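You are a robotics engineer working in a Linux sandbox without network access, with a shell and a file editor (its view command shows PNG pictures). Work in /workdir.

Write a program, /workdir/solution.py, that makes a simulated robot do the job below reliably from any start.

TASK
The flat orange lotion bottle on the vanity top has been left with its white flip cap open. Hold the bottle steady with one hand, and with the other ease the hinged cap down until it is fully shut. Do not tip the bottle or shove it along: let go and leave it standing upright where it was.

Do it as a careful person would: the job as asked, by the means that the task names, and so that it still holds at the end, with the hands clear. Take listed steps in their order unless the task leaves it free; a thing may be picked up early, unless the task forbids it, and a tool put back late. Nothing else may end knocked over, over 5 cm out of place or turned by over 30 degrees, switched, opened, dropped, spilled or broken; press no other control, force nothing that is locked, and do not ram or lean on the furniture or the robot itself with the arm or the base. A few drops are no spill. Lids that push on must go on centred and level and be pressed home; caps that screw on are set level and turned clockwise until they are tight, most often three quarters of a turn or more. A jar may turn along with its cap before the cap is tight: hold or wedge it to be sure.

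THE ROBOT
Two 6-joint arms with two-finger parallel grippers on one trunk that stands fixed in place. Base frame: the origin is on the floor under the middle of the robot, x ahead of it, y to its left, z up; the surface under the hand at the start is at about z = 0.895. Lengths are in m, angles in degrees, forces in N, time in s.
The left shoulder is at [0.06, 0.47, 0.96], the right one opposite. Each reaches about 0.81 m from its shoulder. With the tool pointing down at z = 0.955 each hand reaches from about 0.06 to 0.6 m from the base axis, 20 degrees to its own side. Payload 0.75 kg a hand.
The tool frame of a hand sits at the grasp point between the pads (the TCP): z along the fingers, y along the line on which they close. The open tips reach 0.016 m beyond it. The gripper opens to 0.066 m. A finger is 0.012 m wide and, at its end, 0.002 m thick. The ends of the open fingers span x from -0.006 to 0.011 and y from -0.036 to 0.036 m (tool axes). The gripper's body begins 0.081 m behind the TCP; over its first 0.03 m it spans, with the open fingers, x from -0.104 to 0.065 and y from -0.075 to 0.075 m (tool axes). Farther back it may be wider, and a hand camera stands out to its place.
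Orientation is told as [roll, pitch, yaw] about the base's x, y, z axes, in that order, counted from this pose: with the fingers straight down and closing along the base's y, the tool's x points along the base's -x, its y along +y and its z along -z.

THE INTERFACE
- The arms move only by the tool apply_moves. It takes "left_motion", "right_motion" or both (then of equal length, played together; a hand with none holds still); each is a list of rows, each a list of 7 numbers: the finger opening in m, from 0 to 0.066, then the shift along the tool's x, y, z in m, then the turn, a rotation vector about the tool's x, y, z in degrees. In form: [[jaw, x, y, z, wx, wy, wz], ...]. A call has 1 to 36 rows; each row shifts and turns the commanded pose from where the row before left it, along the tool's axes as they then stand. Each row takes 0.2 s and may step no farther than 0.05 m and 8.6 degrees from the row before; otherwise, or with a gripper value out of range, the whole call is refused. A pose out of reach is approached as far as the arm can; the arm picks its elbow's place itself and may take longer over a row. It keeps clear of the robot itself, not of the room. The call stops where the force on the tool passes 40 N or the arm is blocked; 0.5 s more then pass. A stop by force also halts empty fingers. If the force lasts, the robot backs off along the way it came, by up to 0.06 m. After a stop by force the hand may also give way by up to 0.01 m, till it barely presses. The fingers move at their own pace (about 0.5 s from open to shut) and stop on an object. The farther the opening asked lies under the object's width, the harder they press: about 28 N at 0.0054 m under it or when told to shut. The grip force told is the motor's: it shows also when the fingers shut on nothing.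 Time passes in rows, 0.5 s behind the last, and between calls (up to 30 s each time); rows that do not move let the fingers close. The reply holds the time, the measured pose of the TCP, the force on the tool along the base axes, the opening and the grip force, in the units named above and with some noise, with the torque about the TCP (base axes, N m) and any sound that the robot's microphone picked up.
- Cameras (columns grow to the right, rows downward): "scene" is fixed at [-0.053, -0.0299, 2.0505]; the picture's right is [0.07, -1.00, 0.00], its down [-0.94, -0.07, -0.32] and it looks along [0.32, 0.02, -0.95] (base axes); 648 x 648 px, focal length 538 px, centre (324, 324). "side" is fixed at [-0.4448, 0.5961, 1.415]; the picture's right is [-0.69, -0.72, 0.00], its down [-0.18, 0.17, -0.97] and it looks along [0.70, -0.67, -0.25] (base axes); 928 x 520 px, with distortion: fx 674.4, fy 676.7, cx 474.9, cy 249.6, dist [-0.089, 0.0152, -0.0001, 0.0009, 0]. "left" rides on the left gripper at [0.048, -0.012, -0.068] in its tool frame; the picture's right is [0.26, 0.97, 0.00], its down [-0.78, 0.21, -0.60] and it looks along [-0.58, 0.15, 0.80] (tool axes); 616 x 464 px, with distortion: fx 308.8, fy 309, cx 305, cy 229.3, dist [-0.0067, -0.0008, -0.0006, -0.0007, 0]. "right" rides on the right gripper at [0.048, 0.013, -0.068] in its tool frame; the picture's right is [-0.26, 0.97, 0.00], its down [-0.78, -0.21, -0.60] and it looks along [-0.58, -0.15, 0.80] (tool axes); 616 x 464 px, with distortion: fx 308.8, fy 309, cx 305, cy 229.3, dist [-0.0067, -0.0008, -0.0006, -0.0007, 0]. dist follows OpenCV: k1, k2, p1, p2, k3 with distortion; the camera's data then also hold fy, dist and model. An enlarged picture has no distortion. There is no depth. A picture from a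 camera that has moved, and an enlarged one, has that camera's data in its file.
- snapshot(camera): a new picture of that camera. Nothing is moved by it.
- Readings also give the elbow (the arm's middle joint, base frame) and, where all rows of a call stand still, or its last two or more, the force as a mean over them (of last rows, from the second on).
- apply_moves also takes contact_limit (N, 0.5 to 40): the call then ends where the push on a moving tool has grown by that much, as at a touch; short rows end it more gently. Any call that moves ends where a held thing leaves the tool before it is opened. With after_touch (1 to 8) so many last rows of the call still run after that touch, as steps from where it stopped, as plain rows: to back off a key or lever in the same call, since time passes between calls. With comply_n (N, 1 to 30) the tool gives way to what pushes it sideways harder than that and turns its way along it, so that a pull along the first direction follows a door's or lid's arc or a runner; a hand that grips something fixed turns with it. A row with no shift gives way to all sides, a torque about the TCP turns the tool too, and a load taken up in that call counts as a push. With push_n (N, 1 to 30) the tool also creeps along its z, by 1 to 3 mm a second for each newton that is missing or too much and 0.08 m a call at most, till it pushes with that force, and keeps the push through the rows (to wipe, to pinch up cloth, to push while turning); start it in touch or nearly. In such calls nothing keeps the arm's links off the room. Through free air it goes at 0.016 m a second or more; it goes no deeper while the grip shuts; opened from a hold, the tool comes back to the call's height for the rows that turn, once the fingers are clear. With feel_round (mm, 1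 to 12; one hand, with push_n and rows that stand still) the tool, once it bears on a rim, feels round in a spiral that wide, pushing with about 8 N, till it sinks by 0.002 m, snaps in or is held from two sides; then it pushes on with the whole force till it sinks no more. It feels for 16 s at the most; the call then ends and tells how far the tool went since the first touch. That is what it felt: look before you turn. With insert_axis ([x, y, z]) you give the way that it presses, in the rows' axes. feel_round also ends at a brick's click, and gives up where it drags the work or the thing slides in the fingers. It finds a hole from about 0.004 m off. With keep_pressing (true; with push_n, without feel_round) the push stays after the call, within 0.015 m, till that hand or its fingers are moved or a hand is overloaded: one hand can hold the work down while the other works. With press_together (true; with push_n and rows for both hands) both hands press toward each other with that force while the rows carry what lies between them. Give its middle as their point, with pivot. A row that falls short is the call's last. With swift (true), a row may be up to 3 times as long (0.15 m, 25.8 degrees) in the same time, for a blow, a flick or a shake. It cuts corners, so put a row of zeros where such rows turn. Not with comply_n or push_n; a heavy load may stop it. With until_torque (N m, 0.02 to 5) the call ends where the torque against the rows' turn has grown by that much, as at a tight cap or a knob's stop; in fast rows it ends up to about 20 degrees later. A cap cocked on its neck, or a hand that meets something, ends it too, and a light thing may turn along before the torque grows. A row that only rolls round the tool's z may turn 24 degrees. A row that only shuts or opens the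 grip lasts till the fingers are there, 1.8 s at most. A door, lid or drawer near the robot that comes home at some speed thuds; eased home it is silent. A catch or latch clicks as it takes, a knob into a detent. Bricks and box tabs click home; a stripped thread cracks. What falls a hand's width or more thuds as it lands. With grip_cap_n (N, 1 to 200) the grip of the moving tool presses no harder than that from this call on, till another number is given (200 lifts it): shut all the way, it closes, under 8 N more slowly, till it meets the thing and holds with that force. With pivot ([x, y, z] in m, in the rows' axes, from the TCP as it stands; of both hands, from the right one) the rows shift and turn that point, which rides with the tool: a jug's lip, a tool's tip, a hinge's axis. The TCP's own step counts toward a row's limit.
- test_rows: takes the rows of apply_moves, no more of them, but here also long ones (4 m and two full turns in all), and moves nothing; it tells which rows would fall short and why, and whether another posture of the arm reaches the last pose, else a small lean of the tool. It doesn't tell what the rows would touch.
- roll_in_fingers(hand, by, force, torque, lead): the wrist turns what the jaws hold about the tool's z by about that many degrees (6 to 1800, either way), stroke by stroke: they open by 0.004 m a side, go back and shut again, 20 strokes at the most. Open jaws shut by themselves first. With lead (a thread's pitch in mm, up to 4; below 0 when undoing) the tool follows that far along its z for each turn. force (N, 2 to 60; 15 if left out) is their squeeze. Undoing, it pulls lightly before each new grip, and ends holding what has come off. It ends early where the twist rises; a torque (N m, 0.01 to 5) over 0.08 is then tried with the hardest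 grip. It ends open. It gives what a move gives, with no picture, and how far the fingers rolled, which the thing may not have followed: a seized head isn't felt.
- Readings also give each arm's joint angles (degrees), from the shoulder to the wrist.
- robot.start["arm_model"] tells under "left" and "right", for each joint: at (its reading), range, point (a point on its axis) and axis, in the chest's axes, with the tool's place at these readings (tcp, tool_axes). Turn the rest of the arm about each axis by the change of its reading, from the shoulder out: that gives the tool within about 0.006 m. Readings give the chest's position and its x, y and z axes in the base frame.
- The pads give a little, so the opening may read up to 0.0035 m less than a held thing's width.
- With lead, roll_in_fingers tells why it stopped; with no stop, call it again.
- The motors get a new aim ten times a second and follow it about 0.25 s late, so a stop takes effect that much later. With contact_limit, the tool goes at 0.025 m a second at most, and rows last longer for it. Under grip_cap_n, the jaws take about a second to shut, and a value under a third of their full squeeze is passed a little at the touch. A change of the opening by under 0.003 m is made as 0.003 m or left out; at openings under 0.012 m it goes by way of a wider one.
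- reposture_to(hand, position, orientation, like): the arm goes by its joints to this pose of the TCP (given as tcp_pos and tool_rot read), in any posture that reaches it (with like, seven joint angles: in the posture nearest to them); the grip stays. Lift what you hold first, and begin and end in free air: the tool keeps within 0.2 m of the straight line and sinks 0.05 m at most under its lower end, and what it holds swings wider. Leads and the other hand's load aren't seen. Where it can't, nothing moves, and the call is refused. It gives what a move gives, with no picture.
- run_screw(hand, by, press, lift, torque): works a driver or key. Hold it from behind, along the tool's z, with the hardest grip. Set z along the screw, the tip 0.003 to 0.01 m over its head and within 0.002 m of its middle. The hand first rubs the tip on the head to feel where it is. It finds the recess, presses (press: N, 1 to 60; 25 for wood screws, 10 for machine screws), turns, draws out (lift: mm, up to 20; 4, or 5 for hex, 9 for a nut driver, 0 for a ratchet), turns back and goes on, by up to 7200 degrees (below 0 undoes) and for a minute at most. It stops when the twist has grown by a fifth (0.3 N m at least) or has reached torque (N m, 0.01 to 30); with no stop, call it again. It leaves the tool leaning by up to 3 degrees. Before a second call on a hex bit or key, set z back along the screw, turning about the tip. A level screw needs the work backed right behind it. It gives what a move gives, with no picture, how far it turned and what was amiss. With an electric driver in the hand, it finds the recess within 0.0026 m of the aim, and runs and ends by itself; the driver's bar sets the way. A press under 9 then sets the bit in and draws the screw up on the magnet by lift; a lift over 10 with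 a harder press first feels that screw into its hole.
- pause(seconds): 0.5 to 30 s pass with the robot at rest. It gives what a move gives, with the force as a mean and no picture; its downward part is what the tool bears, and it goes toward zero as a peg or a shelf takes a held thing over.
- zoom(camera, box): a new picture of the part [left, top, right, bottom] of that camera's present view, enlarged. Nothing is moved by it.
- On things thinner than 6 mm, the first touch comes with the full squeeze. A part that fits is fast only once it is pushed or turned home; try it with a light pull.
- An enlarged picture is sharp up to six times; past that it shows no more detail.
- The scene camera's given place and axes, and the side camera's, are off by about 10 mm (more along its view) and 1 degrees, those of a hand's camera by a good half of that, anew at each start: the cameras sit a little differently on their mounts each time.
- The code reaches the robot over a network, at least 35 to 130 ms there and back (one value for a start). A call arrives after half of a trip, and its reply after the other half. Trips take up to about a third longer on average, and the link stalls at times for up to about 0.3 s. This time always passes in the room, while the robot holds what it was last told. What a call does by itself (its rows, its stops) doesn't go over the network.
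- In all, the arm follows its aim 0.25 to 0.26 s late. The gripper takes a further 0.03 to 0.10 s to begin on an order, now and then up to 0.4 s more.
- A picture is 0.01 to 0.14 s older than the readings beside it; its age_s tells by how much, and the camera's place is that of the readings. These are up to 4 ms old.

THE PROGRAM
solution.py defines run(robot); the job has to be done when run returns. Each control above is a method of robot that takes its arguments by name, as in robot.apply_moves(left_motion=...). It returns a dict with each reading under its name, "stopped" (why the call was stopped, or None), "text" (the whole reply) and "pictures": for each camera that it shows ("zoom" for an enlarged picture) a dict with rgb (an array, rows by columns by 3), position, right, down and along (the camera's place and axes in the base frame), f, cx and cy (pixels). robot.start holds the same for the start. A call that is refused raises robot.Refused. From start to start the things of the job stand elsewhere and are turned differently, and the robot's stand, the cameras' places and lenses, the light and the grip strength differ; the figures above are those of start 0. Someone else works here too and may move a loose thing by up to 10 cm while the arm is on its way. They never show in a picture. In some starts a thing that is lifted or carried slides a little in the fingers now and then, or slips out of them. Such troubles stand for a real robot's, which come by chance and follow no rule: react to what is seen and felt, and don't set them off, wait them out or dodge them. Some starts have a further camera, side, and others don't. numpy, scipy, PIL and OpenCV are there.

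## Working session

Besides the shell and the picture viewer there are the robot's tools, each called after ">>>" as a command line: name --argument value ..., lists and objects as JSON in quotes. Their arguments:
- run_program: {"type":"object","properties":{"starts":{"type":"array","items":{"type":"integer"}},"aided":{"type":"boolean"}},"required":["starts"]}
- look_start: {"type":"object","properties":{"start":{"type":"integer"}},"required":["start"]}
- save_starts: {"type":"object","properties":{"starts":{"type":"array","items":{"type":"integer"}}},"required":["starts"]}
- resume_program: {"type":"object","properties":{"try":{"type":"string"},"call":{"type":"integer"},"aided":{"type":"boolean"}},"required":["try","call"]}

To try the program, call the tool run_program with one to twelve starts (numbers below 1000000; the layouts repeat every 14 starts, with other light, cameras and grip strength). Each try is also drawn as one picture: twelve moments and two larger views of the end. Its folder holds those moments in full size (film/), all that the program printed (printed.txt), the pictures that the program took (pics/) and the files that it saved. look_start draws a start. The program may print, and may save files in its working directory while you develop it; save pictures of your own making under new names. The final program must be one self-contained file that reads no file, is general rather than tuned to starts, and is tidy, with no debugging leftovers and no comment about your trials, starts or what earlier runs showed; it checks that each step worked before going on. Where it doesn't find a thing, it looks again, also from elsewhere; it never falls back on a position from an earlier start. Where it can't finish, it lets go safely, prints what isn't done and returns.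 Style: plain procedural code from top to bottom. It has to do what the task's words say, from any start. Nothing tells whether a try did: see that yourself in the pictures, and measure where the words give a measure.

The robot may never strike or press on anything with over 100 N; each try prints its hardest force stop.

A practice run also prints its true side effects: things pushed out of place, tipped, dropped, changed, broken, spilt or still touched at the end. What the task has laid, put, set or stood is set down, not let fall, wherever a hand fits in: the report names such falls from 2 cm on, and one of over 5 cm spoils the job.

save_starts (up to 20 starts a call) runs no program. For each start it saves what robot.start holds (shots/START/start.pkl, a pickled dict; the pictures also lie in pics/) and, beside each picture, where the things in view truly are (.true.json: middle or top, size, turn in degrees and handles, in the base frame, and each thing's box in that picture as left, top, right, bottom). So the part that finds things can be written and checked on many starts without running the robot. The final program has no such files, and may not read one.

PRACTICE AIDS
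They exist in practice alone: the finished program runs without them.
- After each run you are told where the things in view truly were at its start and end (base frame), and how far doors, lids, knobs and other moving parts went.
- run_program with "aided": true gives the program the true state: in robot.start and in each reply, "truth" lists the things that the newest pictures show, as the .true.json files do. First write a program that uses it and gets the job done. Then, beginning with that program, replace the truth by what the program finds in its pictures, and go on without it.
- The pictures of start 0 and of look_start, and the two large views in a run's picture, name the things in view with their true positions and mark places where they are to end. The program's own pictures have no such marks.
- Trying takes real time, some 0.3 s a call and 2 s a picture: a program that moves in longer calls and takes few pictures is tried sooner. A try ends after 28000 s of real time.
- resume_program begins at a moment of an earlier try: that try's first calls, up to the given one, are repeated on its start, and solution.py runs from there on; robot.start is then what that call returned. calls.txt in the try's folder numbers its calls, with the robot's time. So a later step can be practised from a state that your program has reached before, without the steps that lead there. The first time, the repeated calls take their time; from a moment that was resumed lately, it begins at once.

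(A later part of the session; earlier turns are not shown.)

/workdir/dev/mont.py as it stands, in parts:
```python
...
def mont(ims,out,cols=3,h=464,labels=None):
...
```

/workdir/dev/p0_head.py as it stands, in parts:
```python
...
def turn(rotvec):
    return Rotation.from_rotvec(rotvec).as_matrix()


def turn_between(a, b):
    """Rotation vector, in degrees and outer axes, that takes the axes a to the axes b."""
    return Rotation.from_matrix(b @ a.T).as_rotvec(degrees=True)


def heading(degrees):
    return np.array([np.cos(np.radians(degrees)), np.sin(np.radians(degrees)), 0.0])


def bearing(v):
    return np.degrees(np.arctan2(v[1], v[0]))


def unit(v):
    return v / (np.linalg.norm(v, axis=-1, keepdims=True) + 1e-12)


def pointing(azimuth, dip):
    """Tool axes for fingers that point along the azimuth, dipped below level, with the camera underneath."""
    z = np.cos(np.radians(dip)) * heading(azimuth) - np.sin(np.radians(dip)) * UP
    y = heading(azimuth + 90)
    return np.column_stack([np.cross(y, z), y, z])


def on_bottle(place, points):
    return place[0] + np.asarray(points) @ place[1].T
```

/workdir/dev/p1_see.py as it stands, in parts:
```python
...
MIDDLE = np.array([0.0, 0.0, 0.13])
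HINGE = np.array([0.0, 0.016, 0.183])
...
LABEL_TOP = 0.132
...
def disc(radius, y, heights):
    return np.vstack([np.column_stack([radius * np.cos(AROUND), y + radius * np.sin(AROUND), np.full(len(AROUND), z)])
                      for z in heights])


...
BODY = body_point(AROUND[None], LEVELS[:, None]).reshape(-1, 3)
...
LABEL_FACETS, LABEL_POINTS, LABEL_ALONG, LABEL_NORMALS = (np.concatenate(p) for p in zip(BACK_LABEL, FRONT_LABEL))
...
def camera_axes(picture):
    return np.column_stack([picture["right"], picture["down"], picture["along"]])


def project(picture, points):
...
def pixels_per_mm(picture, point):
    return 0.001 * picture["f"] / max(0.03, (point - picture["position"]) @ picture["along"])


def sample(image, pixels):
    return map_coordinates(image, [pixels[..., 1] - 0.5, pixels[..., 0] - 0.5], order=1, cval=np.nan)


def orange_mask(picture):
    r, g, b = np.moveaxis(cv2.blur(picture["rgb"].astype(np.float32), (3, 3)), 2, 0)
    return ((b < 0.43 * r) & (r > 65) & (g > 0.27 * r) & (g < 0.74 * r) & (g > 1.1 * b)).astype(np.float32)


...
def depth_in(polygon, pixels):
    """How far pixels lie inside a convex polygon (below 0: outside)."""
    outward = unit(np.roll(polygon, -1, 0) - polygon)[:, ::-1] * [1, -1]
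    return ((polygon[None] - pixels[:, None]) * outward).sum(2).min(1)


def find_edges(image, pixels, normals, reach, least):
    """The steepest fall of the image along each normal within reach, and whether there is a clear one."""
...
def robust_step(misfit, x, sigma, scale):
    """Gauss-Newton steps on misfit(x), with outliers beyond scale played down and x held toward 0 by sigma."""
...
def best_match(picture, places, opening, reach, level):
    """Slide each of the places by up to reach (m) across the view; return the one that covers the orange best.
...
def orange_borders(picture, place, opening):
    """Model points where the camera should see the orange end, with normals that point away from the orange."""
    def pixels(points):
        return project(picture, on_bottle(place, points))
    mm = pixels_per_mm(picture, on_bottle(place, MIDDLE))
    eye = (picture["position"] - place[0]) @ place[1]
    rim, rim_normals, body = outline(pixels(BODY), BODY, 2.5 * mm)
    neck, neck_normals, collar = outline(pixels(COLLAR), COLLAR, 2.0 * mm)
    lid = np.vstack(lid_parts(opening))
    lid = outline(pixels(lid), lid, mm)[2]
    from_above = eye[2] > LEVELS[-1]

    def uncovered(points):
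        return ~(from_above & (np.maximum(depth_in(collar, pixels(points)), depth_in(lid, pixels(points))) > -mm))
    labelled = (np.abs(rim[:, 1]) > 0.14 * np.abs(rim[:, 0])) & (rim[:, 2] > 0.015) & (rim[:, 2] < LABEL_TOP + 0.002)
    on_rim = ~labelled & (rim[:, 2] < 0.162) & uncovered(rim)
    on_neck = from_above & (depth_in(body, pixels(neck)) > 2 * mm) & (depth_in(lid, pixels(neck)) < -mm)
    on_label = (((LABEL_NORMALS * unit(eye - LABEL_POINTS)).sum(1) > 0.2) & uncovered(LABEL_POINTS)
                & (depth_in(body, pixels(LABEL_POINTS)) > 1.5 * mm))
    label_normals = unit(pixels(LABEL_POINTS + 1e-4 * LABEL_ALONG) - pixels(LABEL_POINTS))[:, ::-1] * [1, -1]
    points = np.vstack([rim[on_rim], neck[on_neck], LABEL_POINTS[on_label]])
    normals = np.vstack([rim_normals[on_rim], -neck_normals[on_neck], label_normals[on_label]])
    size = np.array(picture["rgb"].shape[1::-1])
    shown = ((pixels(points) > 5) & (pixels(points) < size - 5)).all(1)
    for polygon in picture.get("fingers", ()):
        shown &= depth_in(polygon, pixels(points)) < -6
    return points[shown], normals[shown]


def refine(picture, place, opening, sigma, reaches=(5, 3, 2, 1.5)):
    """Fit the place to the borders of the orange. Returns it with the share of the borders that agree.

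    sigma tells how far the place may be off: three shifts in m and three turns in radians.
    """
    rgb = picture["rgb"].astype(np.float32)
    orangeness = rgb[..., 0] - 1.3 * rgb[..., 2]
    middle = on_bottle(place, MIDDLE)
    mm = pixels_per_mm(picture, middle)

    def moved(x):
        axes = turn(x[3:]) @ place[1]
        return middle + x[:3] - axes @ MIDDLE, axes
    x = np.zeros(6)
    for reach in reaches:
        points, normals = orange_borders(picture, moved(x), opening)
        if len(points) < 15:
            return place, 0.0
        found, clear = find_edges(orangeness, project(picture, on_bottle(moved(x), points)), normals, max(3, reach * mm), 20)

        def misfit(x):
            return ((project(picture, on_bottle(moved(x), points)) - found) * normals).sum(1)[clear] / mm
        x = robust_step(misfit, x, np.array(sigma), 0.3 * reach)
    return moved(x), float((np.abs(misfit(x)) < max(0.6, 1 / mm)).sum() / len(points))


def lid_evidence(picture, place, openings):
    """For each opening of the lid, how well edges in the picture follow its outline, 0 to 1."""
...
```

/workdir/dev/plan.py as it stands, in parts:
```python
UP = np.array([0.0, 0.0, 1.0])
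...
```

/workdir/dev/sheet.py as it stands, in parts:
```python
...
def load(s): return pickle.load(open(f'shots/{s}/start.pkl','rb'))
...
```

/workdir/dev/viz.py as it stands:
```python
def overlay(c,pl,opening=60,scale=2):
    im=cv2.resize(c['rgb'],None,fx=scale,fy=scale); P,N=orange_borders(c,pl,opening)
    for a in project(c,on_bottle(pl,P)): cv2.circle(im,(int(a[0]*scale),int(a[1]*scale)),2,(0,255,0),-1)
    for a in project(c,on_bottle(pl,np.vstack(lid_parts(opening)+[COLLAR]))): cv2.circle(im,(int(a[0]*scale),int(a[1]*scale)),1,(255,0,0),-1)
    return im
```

```bash
cd /workdir; sed -i 's/def refine(picture, place, opening, sigma, reaches=(5, 3, 2, 1.5)):/def refine(picture, place, opening, sigma, reaches=(8, 5, 3, 2, 1.5, 1.5)):/' dev/p1_see.py
cat > dev/p2_find.py <<'E'
# ---------------------------------------------------------------- finding the bottle

OPENINGS = np.arange(25, 126, 5)


def upright(foot, yaw):
    return np.array([foot[0], foot[1], COUNTER_Z]), turn(np.radians(yaw) * UP)


def at_height(picture, ray, z):
    return picture["position"] + ray * (z - picture["position"][2]) / min(ray[2], -1e-3)


def candidates(picture):
    """Rough places of the orange things in the picture that could be the bottle, likeliest first."""
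    orange = orange_mask(picture)
    count, blobs, _, centres = cv2.connectedComponentsWithStats(cv2.dilate(orange, np.ones((9, 9))).astype(np.uint8))
    areas = np.bincount(blobs.ravel(), orange.ravel(), count)
    found = []
    for k in 1 + np.argsort(-areas[1:])[:12]:
        ray = camera_axes(picture) @ np.r_[(centres[k] - [picture["cx"], picture["cy"]]) / picture["f"], 1]
        spot = at_height(picture, ray, COUNTER_Z + 0.11)
        if 0.05 < spot[0] < 0.85 and abs(spot[1]) < 0.5 and areas[k] > 120 * pixels_per_mm(picture, spot) ** 2:
            for reach in (0.08, 0.02):
                place, overlap = best_match(picture, [upright(spot, yaw) for yaw in range(0, 360, 15)], 60, reach, True)
                spot = place[0]
            if overlap > 0.25:
                found.append((overlap, place))
    return [place for _, place in sorted(found, key=lambda item: -item[0])]


def identify(picture, place):
    """Fit the bottle either way round near the place. Returns (place, opening of the lid), or None if it isn't there."""
    fits = []
    for side in (0, 180):
        fit = place
        for spread, reach in ((range(-90, 90, 10), 0.03), (range(-9, 10, 3), 0.01)):
            yaw = bearing(fit[1][:, 0])
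            fit, _ = best_match(picture, [upright(fit[0], yaw + side + d) for d in spread], 60, reach, True)
            side = 0
        fit, _ = refine(picture, fit, 60, [0.02, 0.02, 0.02, 0.02, 0.02, 0.2], (5, 3, 2))
        lid = lid_evidence(picture, fit, OPENINGS)
        opening = OPENINGS[lid.argmax()]
        fit, agreed = refine(picture, fit, opening, [0.02, 0.02, 0.02, 0.02, 0.02, 0.2], (2, 1.5))
        overlap = best_match(picture, [fit], opening, 0.001, True)[1]
        fits.append((agreed + overlap + lid.max(), agreed, overlap, fit, opening))
    DBG("identify", [np.round([*f[:3], f[4], bearing(f[3][1][:, 0])], 2).tolist() for f in fits])
    _, agreed, overlap, fit, opening = max(fits, key=lambda item: item[0])
    if agreed < 0.6 or overlap < 0.45:
        return None
    middle = on_bottle(fit, MIDDLE)
    return upright(at_height(picture, unit(middle - picture["position"]), COUNTER_Z + MIDDLE[2]), bearing(fit[1][:, 0])), opening


def box_round(picture, points):
    """A square part of the picture round the points, enlarged no more than stays sharp."""
    height, width = picture["rgb"].shape[:2]
    pixels = project(picture, points)
    half = np.clip(0.6 * np.ptp(pixels, axis=0).max(), height / 12, height / 2)
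    centre = np.clip((pixels.min(0) + pixels.max(0)) / 2, half, [width - half, height - half])
    return [int(v) for v in np.r_[centre - half, centre + half]]


def search_with(robot, camera, picture):
    for place in candidates(picture)[:3]:
        box = box_round(picture, on_bottle(place, np.vstack([BODY, disc(0.035, 0.0, (0.2, 0.22))])))
        found = identify(robot.zoom(camera=camera, box=box)["pictures"]["zoom"], place)
        if found:
            return found
    return None


# ---------------------------------------------------------------- the hands' cameras

OPEN = 0.066
TIP = np.array([0.0085, 0.0, 0.0158])


def nominal_mount(name):
    s = 1 if name == "left" else -1
    axes = np.array([[0.256 * s, 0.9667, 0.0], [-0.7757, 0.2055 * s, -0.5968], [-0.5769, 0.1527 * s, 0.8024]]).T
    return np.array([0.0475, -0.0125 * s, -0.068]), Rotation.from_matrix(axes).as_matrix()


def finger_edges(jaw, side, length):
    """The three straight edges that bound a finger's end as its camera sees it, in tool axes."""
    y = jaw / 2
    inner, tip, outer = np.array([-0.00125, y, 0.01576]), np.array([0.00854, y, 0.01576]), np.array([0.00854, y + 0.00224, 0.01576])
    edges = [(inner + length * np.array([-0.348, 0.0933, -1]), inner), (inner, tip), (outer, outer + length * np.array([0.207, 0.42, -1]))]
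    return np.array(edges) * [1, side, 1]


def with_pose(picture, position, axes):
    return dict(picture, position=position, right=axes[:, 0], down=axes[:, 1], along=axes[:, 2])


def calibrate(name, picture, jaw):
    """Where the camera truly sits on the hand, from the outline of the open fingers; None if that isn't clear."""
    position, axes = nominal_mount(name)
    points, along = [], []
    for side in (-1, 1):
        for a, b in finger_edges(jaw, side, 0.028):
            points += [a + t * (b - a) for t in np.linspace(0.12, 0.88, 12)]
            along += [side * unit(b - a)] * 12
    points, along = np.array(points), np.array(along)

    def pixels(x, p=points):
        return project(with_pose(picture, position + x[:3], turn(x[3:]) @ axes), p)

    def normals(x):
        return unit(pixels(x, points + 1e-4 * along) - pixels(x))[:, ::-1] * [1, -1]
    light = picture["rgb"].astype(np.float32).max(2)
    dark = cv2.GaussianBlur(np.clip((95 - light) / 45, 0, 1), (0, 0), 2)
    across, deep = np.arange(-0.0135, 0.014, 0.0015), np.arange(-0.024, 0.025, 0.003)
    shifts = np.stack(np.meshgrid(across, across, deep), -1).reshape(-1, 3) @ axes.T
    x = np.zeros(6)
    tried, out = pixels(x, points - shifts[:, None]), 4 * normals(x)
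    x[:3] = shifts[np.nan_to_num(sample(dark, tried - out) - sample(dark, tried + out)).sum(1).argmax()]
    for reach in (10, 6, 4, 3):
        out = normals(x)
        found, clear = find_edges(-light, pixels(x), out, reach, 12)

        def misfit(x):
            return ((pixels(x) - found) * out).sum(1)[clear]
        x = robust_step(misfit, x, np.array([0.007] * 3 + [0.007] * 3), 0.15 * reach)
    agreed = (np.abs(misfit(x)) < 0.8).sum() / len(points)
    DBG("calibrate", name, round(agreed, 2), (x[:3] * 1000).round(1), np.degrees(x[3:]).round(1))
    return (position + x[:3], turn(x[3:]) @ axes) if agreed > 0.75 else None


def hand_view(hand, picture):
    """The picture with the camera put where it truly sits on the hand, and with the fingers' outlines."""
    position, axes = nominal_mount(hand["name"])
    hand["axes"] = Rotation.from_matrix(camera_axes(picture) @ axes.T).as_matrix()
    hand["tcp"] = picture["position"] - hand["axes"] @ position
    position, axes = hand["mount"] or (position, axes)
    view = with_pose(picture, hand["tcp"] + hand["axes"] @ position, hand["axes"] @ axes)
    corners = [hand["tcp"] + finger_edges(hand["jaw"], side, 0.055).reshape(-1, 3) @ hand["axes"].T for side in (-1, 1)]
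    view["fingers"] = [cv2.convexHull(project(view, c).astype(np.float32))[:, 0] for c in corners]
    return view


def track(view, place, opening, rough):
    """The bottle's place in a hand's view, starting from where it is expected; None if it isn't there."""
    sigma = [0.02] * 3 + [0.07] * 3
    fit, agreed = (place, 0.0) if rough else refine(view, place, opening, sigma)
    if agreed < 0.8:
        guess = place
        for reach, size in ((0.06, 1.0), (0.015, 0.5)):
            middle = on_bottle(guess, MIDDLE)
            sight = unit(middle - view["position"])
            tilts = [turn(sight * size * roll) @ guess[1] for roll in (0, -0.12, -0.06, 0.06, 0.12)]
            tries = [(middle + sight * size * d - axes @ MIDDLE, axes) for d in (0, -0.03, -0.015, 0.015, 0.03) for axes in tilts]
            guess, _ = best_match(view, tries, opening, reach, False)
        fit, agreed = max((fit, agreed), refine(view, guess, opening, sigma), key=lambda item: item[1])
    DBG("track", round(agreed, 2), ((on_bottle(fit, MIDDLE) - on_bottle(place, MIDDLE)) @ place[1] * 1000).round(1), (turn_between(place[1], fit[1]) @ place[1]).round(1))
    return fit if agreed > 0.6 else None


E
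cat > dev/t3.py <<'E'
import sys,pickle,time,json; sys.path.insert(0,'dev'); from mont import mont
for f in ('p0_head','p1_see','p2_find'): exec(open(f'dev/{f}.py').read())
msgs=[]
def DBG(*a): msgs.append(a)
def truth(s):
    b=[o for o in json.load(open(f'shots/{s}/pics/000_scene.true.json'))['things'] if o['name']=='after sun lotion'][0]; return np.array(b['centre']),b['yaw']
ag=[]
for s in range(40):
    d=pickle.load(open(f'shots/{s}/start.pkl','rb')); c,yaw=truth(s); out=f'{s}'
    for cam in ('scene','side'):
        t=time.time(); C=candidates(d['pictures'][cam])
        out+=f' | {cam} n={len(C)} '+(f"{((C[0][0]-c)[:2]*1000).round()} {(bearing(C[0][1][:,0])-yaw+180)%360-180:.0f} t{time.time()-t:.1f}" if C else '')
    for h in ('left','right'):
        calibrate(h,d['pictures'][h],d[h+'_grip_width']); ag.append(msgs[-1][2])
    print(out)
print(sorted(ag)[:10])
for s in (1,4,5,7,8,13):
    st,log=pickle.load(open(f'runs/004_start{s}/log.pkl','rb')); c,yaw=truth(s); pl=candidates(st['pictures']['scene'])[0]
    for tag,rd,r in log:
        (k,pic),=r['pictures'].items()
        if tag in ('scene','side'):
            t=time.time(); f=identify(pic,pl); print(s,tag,yaw,msgs[-1][1],f and ((f[0][0]-c)[:2]*1000).round(),round(time.time()-t,1))
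        elif not tag.endswith('zoom'):
            hand=dict(name=k,jaw=.066,mount=calibrate(k,st['pictures'][k],.066)); track(hand_view(hand,pic),upright(c,yaw),60,True); print('   ',tag,*msgs[-1][1:])
E
python3 dev/t3.py
```

```text
0 | scene n=3 [ 550. -151.] -75 t0.4 | side n=3 [-25.   9.] 0 t0.5
1 | scene n=2 [-1. -6.] 5 t0.2 | side n=2 [13. 14.] 5 t0.3
2 | scene n=3 [ 373. -191.] -155 t0.3 | side n=2 [-2. -5.] -5 t0.3
3 | scene n=2 [-14.   2.] -179 t0.2 | side n=3 [22.  5.] 16 t0.5
4 | scene n=2 [-12. -11.] -3 t0.2 | side n=3 [-2.  5.] -3 t0.4
5 | scene n=1 [ -7. -14.] -7 t0.1 | side n=1 [-10.  -3.] -7 t0.1
6 | scene n=2 [ 0. 12.] 6 t0.2 | side n=1 [-15. -10.] 6 t0.3
7 | scene n=2 [ 530. -117.] -89 t0.3 | side n=3 [-15.   5.] 1 t0.4
8 | scene n=1 [ 1. 27.] -5 t0.1 | side n=1 [0. 4.] 10 t0.1
9 | scene n=1 [25. 12.] 7 t0.1 | side n=3 [-1.  6.] 7 t0.4
10 | scene n=1 [ 2. -1.] 179 t0.1 | side n=2 [ -5. -10.] -1 t0.3
11 | scene n=2 [504. -74.] 67 t0.2 | side n=3 [ -7. -14.] -8 t0.5
12 | scene n=2 [18. 10.] 5 t0.2 | side n=3 [-0.  3.] 5 t0.4
13 | scene n=2 [ 422. -180.] 39 t0.2 | side n=2 [-17.  11.] -6 t0.3
14 | scene n=1 [31. -2.] 0 t0.1 | side n=2 [9. 3.] 0 t0.3
15 | scene n=2 [ 365. -136.] -130 t0.2 | side n=2 [14. 23.] 5 t0.3
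16 | scene n=2 [-1.  6.] 175 t0.2 | side n=3 [ 396. -116.] -50 t0.4
17 | scene n=1 [ 12. -15.] -179 t0.1 | side n=2 [39. 13.] 16 t0.3
18 | scene n=2 [-13.  12.] -3 t0.2 | side n=3 [-1.  9.] -3 t0.4
19 | scene n=1 [ 2. -6.] -7 t0.1 | side n=1 [ -8. -27.] 8 t0.2
20 | scene n=1 [ 21. -21.] 171 t0.1 | side n=1 [7. 7.] 6 t0.3
21 | scene n=2 [ 511. -120.] -89 t0.2 | side n=1 [-20.   1.] -14 t0.1
22 | scene n=2 [-17. -17.] -5 t0.2 | side n=2 [-19.  -2.] -5 t0.3
23 | scene n=1 [ 0. -7.] -173 t0.1 | side n=1 [-5. 14.] 7 t0.3
24 | scene n=1 [-3.  6.] 14 t0.1 | side n=1 [-9. 10.] -1 t0.1
25 | scene n=1 [-2. 10.] -173 t0.1 | side n=2 [-19.  14.] 7 t0.3
26 | scene n=2 [ 5. -4.] 5 t0.2 | side n=1 [ 5. 10.] -10 t0.1
27 | scene n=1 [6. 4.] -6 t0.1 | side n=2 [5. 1.] 9 t0.3
28 | scene n=1 [40. -4.] -180 t0.1 | side n=1 [ 1. -9.] 0 t0.1
29 | scene n=3 [ 389. -156.] 80 t0.3 | side n=3 [-18.  26.] 5 t0.4
30 | scene n=3 [ 405. -195.] -140 t0.3 | side n=2 [-11.   9.] -5 t0.3
31 | scene n=1 [-12. -13.] 1 t0.1 | side n=3 [23.  7.] 1 t0.4
32 | scene n=2 [ 431. -179.] 27 t0.2 | side n=3 [ 1. 19.] -3 t0.4
33 | scene n=2 [-10. -22.] 8 t0.2 | side n=1 [-12.  30.] 8 t0.2
34 | scene n=1 [-27.   3.] 171 t0.1 | side n=1 [-15.   0.] 6 t0.1
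35 | scene n=2 [ 572. -175.] -179 t0.2 | side n=2 [1. 5.] 1 t0.3
36 | scene n=1 [ 11. -10.] -5 t0.1 | side n=2 [-3.  5.] 10 t0.3
37 | scene n=1 [-13.   4.] 7 t0.1 | side n=1 [ 9. -4.] 7 t0.1
38 | scene n=2 [5. 9.] -1 t0.2 | side n=2 [ -5. -13.] -1 t0.3
39 | scene n=2 [ -1. -32.] 7 t0.2 | side n=3 [-2. -1.] 7 t0.4
[np.float64(0.69), np.float64(0.83), np.float64(0.85), np.float64(0.9), np.float64(0.92), np.float64(0.94), np.float64(0.96), np.float64(0.96), np.float64(0.96), np.float64(0.97)]
1 scene -110.0 [[2.63, 1.0, 0.75, 60.0, -109.76], [1.66, 0.41, 0.48, 50.0, 70.22]] [-1. -6.] 0.2
1 side -110.0 [[2.36, 0.99, 0.9, 60.0, -110.44], [1.8, 0.78, 0.88, 60.0, 67.25]] [10. 14.] 0.3
    hold_far 0.86 [-1.7 -4.4 -4.9] [-2.6 -0.7 -1.2]
    push_far 1.0 [-0.2 -0.8  2.7] [-0.4 -3.2  1.5]
    hold_near 0.91 [-0.3 -2.  -2.1] [-2.7  0.2 -1. ]
    push_near 1.0 [ 1.5 -2.2  2.2] [-0.9 -2.8  1.8]
4 scene 168.0 [[2.6, 1.0, 0.74, 60.0, 163.55], [1.53, 0.44, 0.48, 60.0, -18.74]] [-13. -10.] 0.2
4 side 168.0 [[2.52, 0.87, 0.91, 55.0, 167.66], [1.85, 0.7, 0.8, 60.0, -10.36]] [-2.  3.] 0.3
    hold_far 0.98 [ -7.8 -17.2  -3.7] [ 1.2 -0.7  1.4]
    push_far 0.95 [-1.6  0.3 11.4] [-2.  -0.6  2. ]
    hold_near 0.94 [ -7.6 -15.6  -0.9] [ 1.3 -0.1  1.7]
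    push_near 1.0 [-4.4  2.5  7.6] [-2.3 -0.3  0.7]
5 scene -68.0 [[2.43, 0.98, 0.59, 60.0, -67.74], [1.6, 0.67, 0.53, 85.0, 111.76]] [ -6. -15.] 0.2
5 side -68.0 [[2.51, 0.87, 0.92, 60.0, -67.94], [1.7, 0.75, 0.74, 95.0, 109.76]] [-8. -5.] 0.3
    hold_far 1.0 [ -0.4  -9.7 -18. ] [ 5.4  1.8 -1.9]
    push_far 0.99 [-2.4  2.2  1.8] [2.2 1.5 0.4]
    hold_near 1.0 [  2.4 -14.  -13.6] [ 5.4  1.8 -2.5]
    push_near 1.0 [-2.7 -0.3  1.7] [1.3 1.4 0.1]
7 scene 74.0 [[0.0, 0.0, 0.0, 25.0, -114.0], [0.0, 0.0, 0.0, 25.0, 66.0]] None 0.1
7 side 74.0 [[1.11, 0.42, 0.68, 25.0, 22.34], [1.05, 0.39, 0.66, 25.0, 170.29]] None 0.3
    hold_far 0.88 [ 4.4  0.3 -4.7] [-3.2  2.3  0.3]
    push_far 0.88 [-6.9 -0.4  3.5] [-0.6  1.7  0.5]
    hold_near 0.93 [ 4.4  1.1 -3.3] [-3.1  2.2 -0.8]
    push_near 1.0 [-6.1  0.8  2.7] [-1.   1.6  1.3]
8 scene -25.0 [[2.34, 0.86, 0.66, 60.0, -25.21], [1.45, 0.64, 0.58, 35.0, 157.73]] [ 2. 25.] 0.2
8 side -25.0 [[2.3, 0.86, 0.88, 60.0, -24.85], [1.68, 0.82, 0.65, 55.0, 152.7]] [-2.  4.] 0.3
    hold_far 1.0 [4.1 5.2 3.9] [-2.6 -2.4 -0.5]
    push_far 1.0 [-4.   1.8 -7.3] [-0.7 -3.5  2.1]
    hold_near 0.96 [3.8 5.3 3.7] [-2.3 -2.3  0.3]
    push_near 1.0 [-2.5  1.5 -5.7] [-0.7 -4.1  0.9]
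13 scene -39.0 [[0.0, 0.0, 0.0, 25.0, -99.0], [0.0, 0.0, 0.0, 25.0, 81.0]] None 0.1
13 side -39.0 [[0.0, 0.0, 0.0, 25.0, -99.0], [0.0, 0.0, 0.0, 25.0, 81.0]] None 0.1
    hold_far 1.0 [ -2.5 -22.7   4.7] [ 5.1 -1.3 -4.2]
    push_far 0.77 [-4.5  0.6  3.8] [1.6 0.  1.8]
    hold_near 0.95 [ -3.7 -23.4   1.4] [ 5.1 -2.2 -4.1]
    push_near 0.8 [-2.6  0.4  2.6] [ 1.4 -0.2  0.7]
```

```bash
cd /workdir; cat > dev/t4.py <<'E'
import sys,pickle,time,json; sys.path.insert(0,'dev'); from mont import mont
for f in ('p0_head','p1_see','p2_find','viz'): exec(open(f'dev/{f}.py').read())
def DBG(*a): print(*a)
def truth(s):
    b=[o for o in json.load(open(f'shots/{s}/pics/000_scene.true.json'))['things'] if o['name']=='after sun lotion'][0]; return np.array(b['centre']),b['yaw']
L=[]
st,log=pickle.load(open(f'runs/004_start4/log.pkl','rb')); c,yaw=truth(4); pic=log[0][2]['pictures']['zoom']
f=identify(pic,upright(c,yaw))[0]
for k in range(4):
    f,q=refine(pic,f,60,[.02,.02,.02,.02,.02,.2],(2,1.5)); print(q,bearing(f[1][:,0]),f[0].round(4),np.degrees(f[1][:2,2]).round(1))
    if k==0: L.append(overlay(pic,f)[300:1000,350:950])
st,log=pickle.load(open(f'runs/004_start13/log.pkl','rb')); c,yaw=truth(13)
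for tag,rd,r in log:
    (k,pic),=r['pictures'].items()
    if tag in('push_near','push_far'):
        hand=dict(name=k,jaw=.066,mount=calibrate(k,st['pictures'][k],.066)); v=hand_view(hand,pic); f=track(v,upright(c,yaw),60,True); L.append(overlay(v,f)[:600,300:900])
mont(L,'dev/m.png',3,500)
E
python3 dev/t4.py
```

```text
identify [[2.6, 1.0, 0.74, 60.0, 163.54], [1.6, 0.49, 0.51, 60.0, -9.36]]
1.0 161.98984869336553 [0.3852 0.0014 0.878 ] [0.1 0.4]
1.0 162.61324089302315 [3.850e-01 7.000e-04 8.774e-01] [0.2 0.6]
1.0 163.36264950978995 [3.848e-01 4.000e-04 8.772e-01] [0.2 0.7]
1.0 163.5947268821058 [3.847e-01 2.000e-04 8.770e-01] [0.2 0.8]
calibrate right 1.0 [-6.   1.4  9.5] [-0.3  0.2  0.2]
track 0.77 [-4.5  0.6  3.8] [1.6 0.  1.8]
calibrate right 1.0 [-6.   1.4  9.5] [-0.3  0.2  0.2]
track 0.8 [-2.6  0.4  2.6] [ 1.4 -0.2  0.7]
```

View /workdir/dev/m.png

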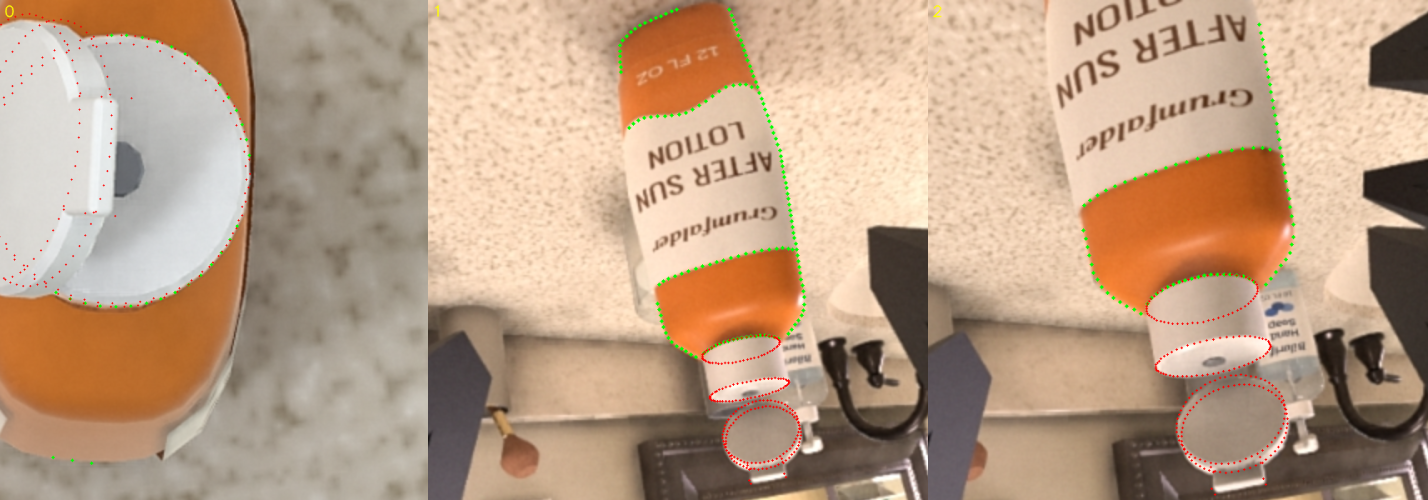

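```bash
cd /workdir; python3 - <<'E'
import re
p='dev/p1_see.py'; s=open(p).read()
s=s.replace("""    on_label = (((LABEL_NORMALS * unit(eye - LABEL_POINTS)).sum(1) > 0.2) & uncovered(LABEL_POINTS)
                & (depth_in(body, pixels(LABEL_POINTS)) > 1.5 * mm))
""","""    facing = (LABEL_NORMALS * unit(eye - LABEL_POINTS)).sum(1)
    on_label = uncovered(LABEL_POINTS) & np.where(LABEL_POINTS[:, 2] > LABEL_TOP - 1e-4, facing > 0.02,
                                                  (facing > 0.2) & (depth_in(body, pixels(LABEL_POINTS)) > 2 * mm))
""")
open(p,'w').write(s)
p='dev/p2_find.py'; s=open(p).read()
s=s.replace("            if overlap > 0.25:","            if overlap > 0.25 and spot[0] < 0.75:")
open(p,'w').write(s)
E
cat > dev/p3_move.py <<'E'
# ---------------------------------------------------------------- the arms

SHOULDERS = {"left": np.array([0.06, 0.47, 0.96]), "right": np.array([0.06, -0.47, 0.96])}
UPPER_ARM, FOREARM, WRIST_TO_TCP = 0.3059, 0.3, 0.2
TOOL_DOWN = np.diag([-1.0, 1.0, -1.0])
GRIP_POINT = np.array([0.0, 0.0, 0.112])


def posture(name, tcp, axes):
    """Joint angles for a pose of the tool, the wrist's distance from the shoulder, and the elbow's position."""
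    wrist = tcp - WRIST_TO_TCP * axes[:, 2]
    out = wrist - SHOULDERS[name]
    reach, azimuth = np.linalg.norm(out), bearing(out)
    rise = np.arcsin(out[2] / reach) + np.arccos(np.clip((reach ** 2 + UPPER_ARM ** 2 - FOREARM ** 2) / (2 * reach * UPPER_ARM), -1, 1))
    elbow = SHOULDERS[name] + UPPER_ARM * (np.cos(rise) * heading(azimuth) + np.sin(rise) * UP)
    fore, across = unit(wrist - elbow), heading(azimuth + 90)
    m = np.array([fore, across, np.cross(fore, across)]) @ np.column_stack([axes[:, 2], axes[:, 1], -axes[:, 0]])
    roll, bend, twist = np.degrees([np.arctan2(m[1, 0], -m[2, 0]), np.arccos(np.clip(m[0, 0], -1, 1)), np.arctan2(m[0, 1], m[0, 2])])
    if abs(roll) > 140:
        roll, bend, twist = roll - 180 * np.sign(roll), -bend, twist - 180 * np.sign(twist)
    s = 1 if name == "right" else -1
    shoulder = 78.77 - np.degrees(rise)
    joints = [s * azimuth, shoulder, 0.0, 90 - np.degrees(np.arcsin(fore[2])) - shoulder, s * roll, bend, s * twist]
    return np.array(joints), reach, elbow


def strain(name, tcp, axes):
    """A cost for poses near the end of the arm's reach or with the wrist nearly straight or bent far."""
    joints, reach, _ = posture(name, tcp, axes)
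    bend = abs(joints[5])
    return (np.maximum(0, [(reach - 0.57) / 0.012, (0.3 - reach) / 0.02, (22 - bend) / 10, (bend - 95) / 8]) ** 2).sum()


def arm_balls(name, tcp, axes, jaw):
    """Balls (x, y, z, radius) that cover a hand and its forearm."""
    balls = [(0, y, -0.096, 0.028) for y in (-0.055, -0.02, 0.02, 0.055)]
    balls += [(0, 0, -0.135, 0.035), (0, 0, -0.18, 0.035), (-0.084, 0, -0.117, 0.031), (-0.045, 0, -0.125, 0.025), (0.048, 0, -0.078, 0.026)]
    balls += [(0, s * (jaw / 2 + y), z, r) for s in (-1, 1) for y, z, r in ((0.002, 0.008, 0.01), (0.008, -0.018, 0.016), (0.016, -0.052, 0.026))]
    balls = np.array(balls)
    forearm = np.linspace(tcp - WRIST_TO_TCP * axes[:, 2], posture(name, tcp, axes)[2], 7)
    return np.column_stack([np.vstack([tcp + balls[:, :3] @ axes.T, forearm]), np.r_[balls[:, 3], [0.04] * 7]])


def clearance(a, b):
    return (np.linalg.norm(a[:, None, :3] - b[None, :, :3], axis=2) - a[:, None, 3] - b[None, :, 3]).min()


def plan(place):
    """Choose who holds and who presses, and each hand's tool axes in the bottle's frame."""
    yaw, back = bearing(place[1][:, 0]), place[1][:, 1]
    grip, top = on_bottle(place, GRIP_POINT), on_bottle(place, [0, 0, 0.19])
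    best = (np.inf,)
    for holder, presser, outward in (("left", "right", 1), ("right", "left", -1)):
        presses = []
        for swing in range(-30, 61, 10):
            azimuth = bearing(top - SHOULDERS[presser]) + outward * swing
            for dip in (25, 32, 40, 48):
                axes = pointing(azimuth, dip)
                tcp = top - axes @ TIP
                cost = strain(presser, tcp + 0.035 * UP, axes) + (swing / 30) ** 2 + ((dip - 45) / 20) ** 2
                cost += 0.5 * max(0, heading(azimuth) @ back) ** 2
                presses.append((cost, axes, np.vstack([arm_balls(presser, tcp + d, axes, 0) for d in (-0.01 * back, 0.025 * UP + 0.02 * back)])))
        for azimuth in ((yaw + 180) % 360 - 180, yaw % 360 - 180):
            for dip in (8, 14, 20, 26):
                axes = pointing(azimuth, dip)
                cost = strain(holder, grip, axes) + 0.5 * strain(holder, grip - 0.07 * axes[:, 2], axes)
                cost += ((dip - 18) / 12) ** 2 + (max(0, abs(azimuth) - 85) / 15) ** 2
                balls = arm_balls(holder, grip, axes, 0.04)
                for press_cost, press_axes, press_balls in presses:
                    total = cost + press_cost + (max(0, 0.035 - clearance(balls, press_balls)) / 0.012) ** 2
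                    if total < best[0]:
                        best = (total, holder, place[1].T @ axes, presser, place[1].T @ press_axes)
    DBG("plan", round(best[0], 1), best[1], [np.round([bearing(place[1] @ a[:, 2]), np.degrees(np.arcsin(-a[2, 2]))]) for a in best[2::2]])
    return best[1:]


def note(hand, reply):
    """Keep the hand's readings from a reply."""
    name = hand["name"]
    hand["tcp"] = np.array(reply[name + "_tcp_pos"], float)
    hand["axes"] = Rotation.from_euler("xyz", reply[name + "_tool_rot"], degrees=True).as_matrix() @ TOOL_DOWN
    hand["jaw"] = max(0.0, reply[name + "_grip_width"])
    hand["force"] = np.array(reply[name + "_wrist_force"], float)
    return reply


def shift(robot, hand, steps, rotation=(0, 0, 0), speed=0.1, rest=0, **options):
    """Move the hand by each of the steps in turn, and by a rotation vector in degrees, all in base axes."""
    legs = [(np.asarray(step, float), max(1, int(np.ceil(np.linalg.norm(step) / (0.2 * speed))))) for step in steps]
    stretch = max(1, int(np.ceil(np.linalg.norm(rotation) / (4 * sum(n for _, n in legs)))))
    parts = [step / (n * stretch) for step, n in legs for _ in range(n * stretch)]
    spin, axes, rows = np.asarray(rotation, float) / len(parts), hand["axes"], []
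    for part in parts:
        rows.append([hand["grip"], *(part @ axes), *(spin @ axes)])
        axes = turn(np.radians(spin)) @ axes
    rows = np.array(rows + [[hand["grip"], 0, 0, 0, 0, 0, 0]] * rest).tolist()
    for first in range(0, len(rows), 36):
        reply = note(hand, robot.apply_moves(**{hand["name"] + "_motion": rows[first:first + 36]}, **options))
        if reply["stopped"]:
            break
    return reply


def offset(hand, point, axes):
    """The shift and the turn that take the hand to a pose given in the bottle's frame."""
    return on_bottle(hand["place"], point) - hand["tcp"], turn_between(hand["axes"], hand["place"][1] @ axes)


def go(robot, hand, point, axes, **options):
    step, rotation = offset(hand, point, axes)
    reply = shift(robot, hand, [step], rotation, **options)
    DBG("go", hand["name"], (step @ hand["place"][1] * 1000).round(1), "left", (offset(hand, point, axes)[0] @ hand["place"][1] * 1000).round(1), (offset(hand, point, axes)[1] @ hand["place"][1]).round(1), hand["force"], reply["stopped"])
    return reply


def swing_to(robot, hand, tcp, axes):
    """Take the arm through free air to a pose, in the posture that the plan reckons with."""
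    orientation = Rotation.from_matrix(axes @ TOOL_DOWN).as_euler("xyz", degrees=True)
    reply = robot.reposture_to(hand=hand["name"], position=tcp.tolist(), orientation=orientation.tolist(),
                               like=posture(hand["name"], tcp, axes)[0].tolist())
    return note(hand, reply)


def set_jaw(robot, hand, grip, **options):
    hand["grip"] = grip
    return shift(robot, hand, [np.zeros(3)], **options)


def look(robot, hand, opening, rough=False):
    """Update the bottle's place as this hand sees it. Returns the view, or None if the bottle isn't seen."""
    picture = robot.snapshot(camera=hand["name"])["pictures"][hand["name"]]
    if hand["mount"] is None:
        hand["mount"] = calibrate(hand["name"], picture, hand["jaw"])
    view = hand_view(hand, picture)
    place = track(view, hand["place"], opening, rough)
    KEEP("look", view, place, opening)
    if place is None:
        return None
    hand["place"] = place
    return view


E
cat > dev/dbg.py <<'E'
import pickle
LOG = []
def DBG(*a):
    print(*a)
def KEEP(*a):
    LOG.append(a)
def SAVE():
    pickle.dump(LOG, open('log.pkl', 'wb'))
def TRUTH(r):
    T = {o['name']: o for o in r.get('truth', [])}
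    b, c = T.get('after sun lotion'), T.get('after sun lotion cap')
    return (b and (b['centre'], b['yaw'], b['tilt']), c and c['now'])

E
cat > dev/e3.py <<'E'
def run(robot):
    try:
        job(robot)
    finally:
        SAVE()

def job(robot):
    s = robot.start
    hands = {}
    for name in ("left", "right"):
        hands[name] = hand = {"name": name, "grip": OPEN}
        note(hand, s)
        hand["mount"] = calibrate(name, s["pictures"][name], hand["jaw"])
    place, opening = search_with(robot, "scene", s["pictures"]["scene"])
    def side(tag):
        box = box_round(s["pictures"]["side"], on_bottle(place, disc(0.03, 0, (0.09, 0.25))))
        r = robot.zoom(camera="side", box=box); KEEP(tag, r["pictures"]["zoom"]); DBG(tag, TRUTH(r))
    h, Rh, p, Rp = plan(place)
    H, P = hands[h], hands[p]
    H["place"] = P["place"] = place
    swing_to(robot, H, on_bottle(place, GRIP_POINT - 0.16 * Rh[:, 2]), place[1] @ Rh)
    look(robot, H, opening, True)
    tgt = GRIP_POINT - 0.075 * Rh[:, 2]
    go(robot, H, tgt, Rh)
    for k in range(6):
        r = note(H, robot.pause(seconds=0.5 if k < 4 else 2)); DBG("  settle", r["clock"], (offset(H, tgt, Rh)[0] @ H["place"][1] * 1000).round(1), H["force"])
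    for sgn in (1, -1):
        for k in range(5):
            r = shift(robot, H, [H["place"][1][:, 1] * 0.0015 * sgn]); DBG("  step", sgn, r["clock"], (offset(H, tgt, Rh)[0] @ H["place"][1] * 1000).round(1), H["force"])
    for d in (0.075, 0.035, 0.003, 0.003, 0.003):
        look(robot, H, opening)
        go(robot, H, GRIP_POINT - d * Rh[:, 2], Rh, speed=0.05, rest=2)
    look(robot, H, opening)
    DBG("before grip", (offset(H, GRIP_POINT, Rh)[0] @ H["place"][1] * 1000).round(1))
    set_jaw(robot, H, 0.048)
    r = set_jaw(robot, H, 0.0, grip_cap_n=12, rest=3)
    DBG("grip", H["jaw"], r[h + "_gripper_force"], H["force"])
    look(robot, H, opening); side("gripped")
    flat = unit(Rp[:, 2] * [1, 1, 0])
    swing_to(robot, P, on_bottle(place, 0.21 * UP - 0.14 * flat), place[1] @ Rp)
    look(robot, P, opening, True)
    go(robot, P, 0.225 * UP - 0.06 * flat, Rp, rest=2)
    look(robot, P, opening)
    def tip(angle):
        a = np.radians(angle + 7)
        return HINGE + [0, 0.010 - 0.036 * np.cos(a), 0.036 * np.sin(a) - 0.001] - Rp @ TIP
    P["grip"] = 0.0
    go(robot, P, tip(opening + 30) + 0.018 * UP - 0.03 * flat, Rp, grip_cap_n=10)
    go(robot, P, tip(opening + 30) + 0.012 * UP, Rp, speed=0.05, rest=2)
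    look(robot, P, opening); side("hover")
    for a in list(range(opening + 30, 0, -15)) + [0]:
        r = go(robot, P, tip(a), Rp, speed=0.03)
        DBG("  ", a, r["clock"], [l for l in r["text"].split("\n") if not l.startswith(("left", "right", "chest", "clock"))], r[h + "_wrist_force"])
        if a in (60, 30, 0): side("arc%d" % a)
    for k in range(8):
        r = shift(robot, P, [-0.004 * P["place"][1][:, 2]], speed=0.01)
        extra = [l for l in r["text"].split("\n") if not l.startswith(("left", "right", "chest", "clock"))]
        DBG("press", (offset(P, tip(0), Rp)[0] @ P["place"][1] * 1000).round(1), P["force"], extra, r["stopped"])
        if k % 2: side("press%d" % k)
        if extra or r["stopped"]: 
            DBG(r.keys()); break
    side("pressed")
    shift(robot, P, [(0.02 + 0.004 * k) * UP], speed=0.03)
    side("lifted")
    P["grip"] = OPEN
    go(robot, P, 0.225 * UP - 0.06 * flat, Rp, rest=2)
    for hand in (P, H):
        v = look(robot, hand, 0)
        z = robot.zoom(camera=hand["name"], box=box_round(v, on_bottle(hand["place"], disc(0.02, 0, (0.14, 0.21)))))["pictures"]["zoom"]
        KEEP("endzoom", hand_view(hand, z), hand["place"], 0)
    go(robot, P, 0.25 * UP - 0.14 * flat, Rp)
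    set_jaw(robot, H, OPEN)
    look(robot, H, 0)
    go(robot, H, GRIP_POINT - 0.12 * Rh[:, 2], Rh, speed=0.05)
    side("end")
E
cat dev/p0_head.py dev/dbg.py dev/p1_see.py dev/p2_find.py dev/p3_move.py dev/e3.py > solution.py; python3 -c "import solution"; python3 dev/t4.py | head -4
```

```text
identify [[2.54, 0.94, 0.74, 60.0, 163.79], [2.2, 0.63, 0.69, 35.0, -15.07]]
0.9649122807017544 164.19681826634124 [3.848e-01 5.000e-04 8.765e-01] [0.2 0.7]
0.9423076923076923 163.7964926383918 [3.849e-01 8.000e-04 8.765e-01] [0.2 0.6]
0.9411764705882353 163.8064642770047 [0.3849 0.0009 0.8767] [0.2 0.5]
```

>>> run_program --starts '[1]' --aided true

```text
start 1: the program ran to its end; ended at 71 s after 76 calls; force stops 0; side effects: none; picture: runs/005_start1/film.png
truly, at the start (base frame, m): after sun lotion middle [0.401, -0.03, 0.986], turned -110.0 degrees; after sun lotion cap middle [0.411, -0.034, 1.095], turned to 60.0 degrees (shut 0.0, open 125.0); hand soap pump middle [0.606, 0.3, 1.074], slid to -0.0 (shut 0.0, open 0.014); hand soap middle [0.612, 0.305, 0.971], turned -50.0 degrees; distilled water bottle cap middle [0.31, -0.9, 1.058], turned -90.0 degrees; mint mouthwash bottle cap middle [0.41, -0.885, 1.048], turned -80.0 degrees
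truly, at the end (base frame, m): after sun lotion middle [0.402, -0.029, 0.986], turned -110.0 degrees; after sun lotion cap middle [0.401, -0.029, 1.081], turned to -0.0 degrees (shut 0.0, open 125.0); rose hand wash pump middle [0.634, -0.129, 1.074], slid to -0.0 (shut 0.0, open 0.014); rose hand wash middle [0.64, -0.125, 0.971], turned -60.0 degrees; jar candle middle [0.51, 0.098, 0.932], turned 0.0 degrees; top vanity drawer middle [0.443, 0.041, 0.765], slid to 0.0 (shut 0.0, open 0.39); hand soap pump middle [0.606, 0.3, 1.074], slid to -0.0 (shut 0.0, open 0.014); powder brush middle [0.721, -0.001, 0.984], turned -111.0 degrees; purple emery board middle [0.729, -0.089, 0.975], turned -79.0 degrees; blue emery board middle [0.728, -0.071, 0.975], turned -101.0 degrees; deodorant cap middle [0.74, -0.145, 1.065], turned -55.0 degrees; deodorant spray middle [0.74, -0.145, 0.986], turned -55.0 degrees; glass tumbler middle [0.738, -0.08, 0.95], turned 0.0 degrees; brush cup middle [0.736, -0.008, 0.945], turned 0.0 degrees; hand soap middle [0.612, 0.305, 0.971], turned -50.0 degrees; right sink hot tap middle [0.728, -0.317, 0.926], turned to 0.0 degrees (shut 0.0, open 80.0)
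truly, parts that move: after sun lotion cap turns from 0 (shut) to 125 (open) degrees: 60 at the start, -0 to 60 on the way, -0 at the end; hand soap pump slides from 0 (shut) to 14 (open) mm: -0 at the start, -0 to -0 on the way, -0 at the end; rose hand wash pump slides from 0 (shut) to 14 (open) mm: -0 at the start, -0 to -0 on the way, -0 at the end; top vanity drawer slides from 0 (shut) to 390 (open) mm: 0 at the start, 0 to 0 on the way, 0 at the end; right sink hot tap turns from 0 (shut) to 80 (open) degrees: 0 at the start, 0 to 0 on the way, 0 at the end
 [-2.3, -2.3, 1.8]
go left [ -0.4 -12.8   5.5] left [-2.6 -3.8 19.4] [ 1.4 -1.   0.1] [ 16.5 -21.3   8.4] None
   90 45.9 [] [-2.6, -3.2, 2.0]
go left [ -2.6 -13.2  19.3] left [ 0.6  0.8 -1.1] [-0.2  0.1  0.1] [ 16.8 -19.4   8.2] None
   75 47.4 [] [-2.0, -2.1, 0.9]
go left [ 0.6 -8.3 -3.6] left [ 0.6 -0.2 -0.3] [-0.2 -0.   0.1] [ 16.  -18.8   7.9] None
   60 48.4 [] [-2.1, -2.6, 1.7]
arc60 (([0.402, -0.03, 0.986], -110.0, 0), 50.3)
go left [ 0.6 -8.3 -5.1] left [-0.4  0.  -0. ] [-0.3 -0.   0.1] [ 14.1 -18.3   7.5] None
   45 49.5 [] [-2.1, -2.1, 0.9]
go left [-0.4 -6.6 -6.7] left [ 0.5  0.2 -0.8] [ 0.3 -0.1 -0. ] [ 14.1 -18.5   7.3] None
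   30 50.6 [] [-2.4, -1.0, 1.1]
arc30 (([0.402, -0.029, 0.986], -110.0, 0), 31.1)
go left [ 0.5 -4.4 -9. ] left [-0.2 -0.4 -0.3] [ 0.2  0.2 -0.1] [ 13.9 -17.2   5.7] None
   15 51.8 [] [-0.9, -1.8, 2.5]
go left [-0.2 -2.8 -9.4] left [ 0.6 -0.  -5.9] [-0.9  0.4 -0.2] [ 13.8 -16.3   6.9] None
   0 52.8 [] [-1.7, -2.4, 1.4]
arc0 (([0.402, -0.029, 0.986], -110.0, 0), 5.6)
press [ 0.3  1.5 -5.7] [ 12.6 -17.1   8.4] [] None
press [-0.7  2.5 -5.6] [ 11.1 -14.8   9.2] [] None
press1 (([0.402, -0.029, 0.986], -110.0, 0), 5.0)
press [-0.7  2.5 -5.2] [ 11.2 -14.2  10.7] [] None
press [ 0.2  3.3 -5. ] [  8.2 -12.6  10.8] [] None
press3 (([0.402, -0.029, 0.986], -110.0, 0), 4.2)
press [ 0.   3.1 -4.8] [  9.6 -14.   12.6] [] None
press [ 0.1  2.9 -2.6] [  8.3 -13.3  14.6] ['heard: click'] None
press5 (([0.402, -0.029, 0.986], -110.0, 0), -0.0)
dict_keys(['stopped', 'text', 'clock', 'left_tcp_pos', 'left_tool_rot', 'left_wrist_force', 'left_ft_torque', 'left_grip_width', 'left_gripper_force', 'left_joint angles', 'left_elbow', 'right_tcp_pos', 'right_tool_rot', 'right_wrist_force', 'right_ft_torque', 'right_grip_width', 'right_gripper_force', 'right_joint angles', 'right_elbow', "left joints allow a turn about the tool's z of", 'chest position', 'chest axes', 'heard', 'truth', 'pictures'])
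pressed (([0.402, -0.029, 0.986], -110.0, 0), -0.0)
lifted (([0.402, -0.029, 0.986], -110.0, 0), -0.0)
go left [-31.5 -27.1  -9.2] left [-4.5 -2.8 12.7] [ 1.  -0.8  0.2] [  9.7 -16.6   5.5] None
track 0.97 [-0.2 -0.1 -0.2] [ 0.1  0.1 -0.2]
track 0.89 [-0.3 -0.1 -0.4] [-0.   0.   0.1]
go left [-52.4 -66.6  37.2] left [-0.3 -0.4 -4.7] [-0.6  0.2 -0.1] [  8.3 -13.    5.3] None
track 0.85 [0.1 0.1 0.2] [ 0.   0.  -0.2]
go right [111.3  -0.6  39.2] left [ 3.7 -3.2  8.5] [ 0.2  0.9 -0.2] [10.7  9.9 -2.4] None
end (([0.402, -0.029, 0.986], -110.0, 0), -0.0)
```

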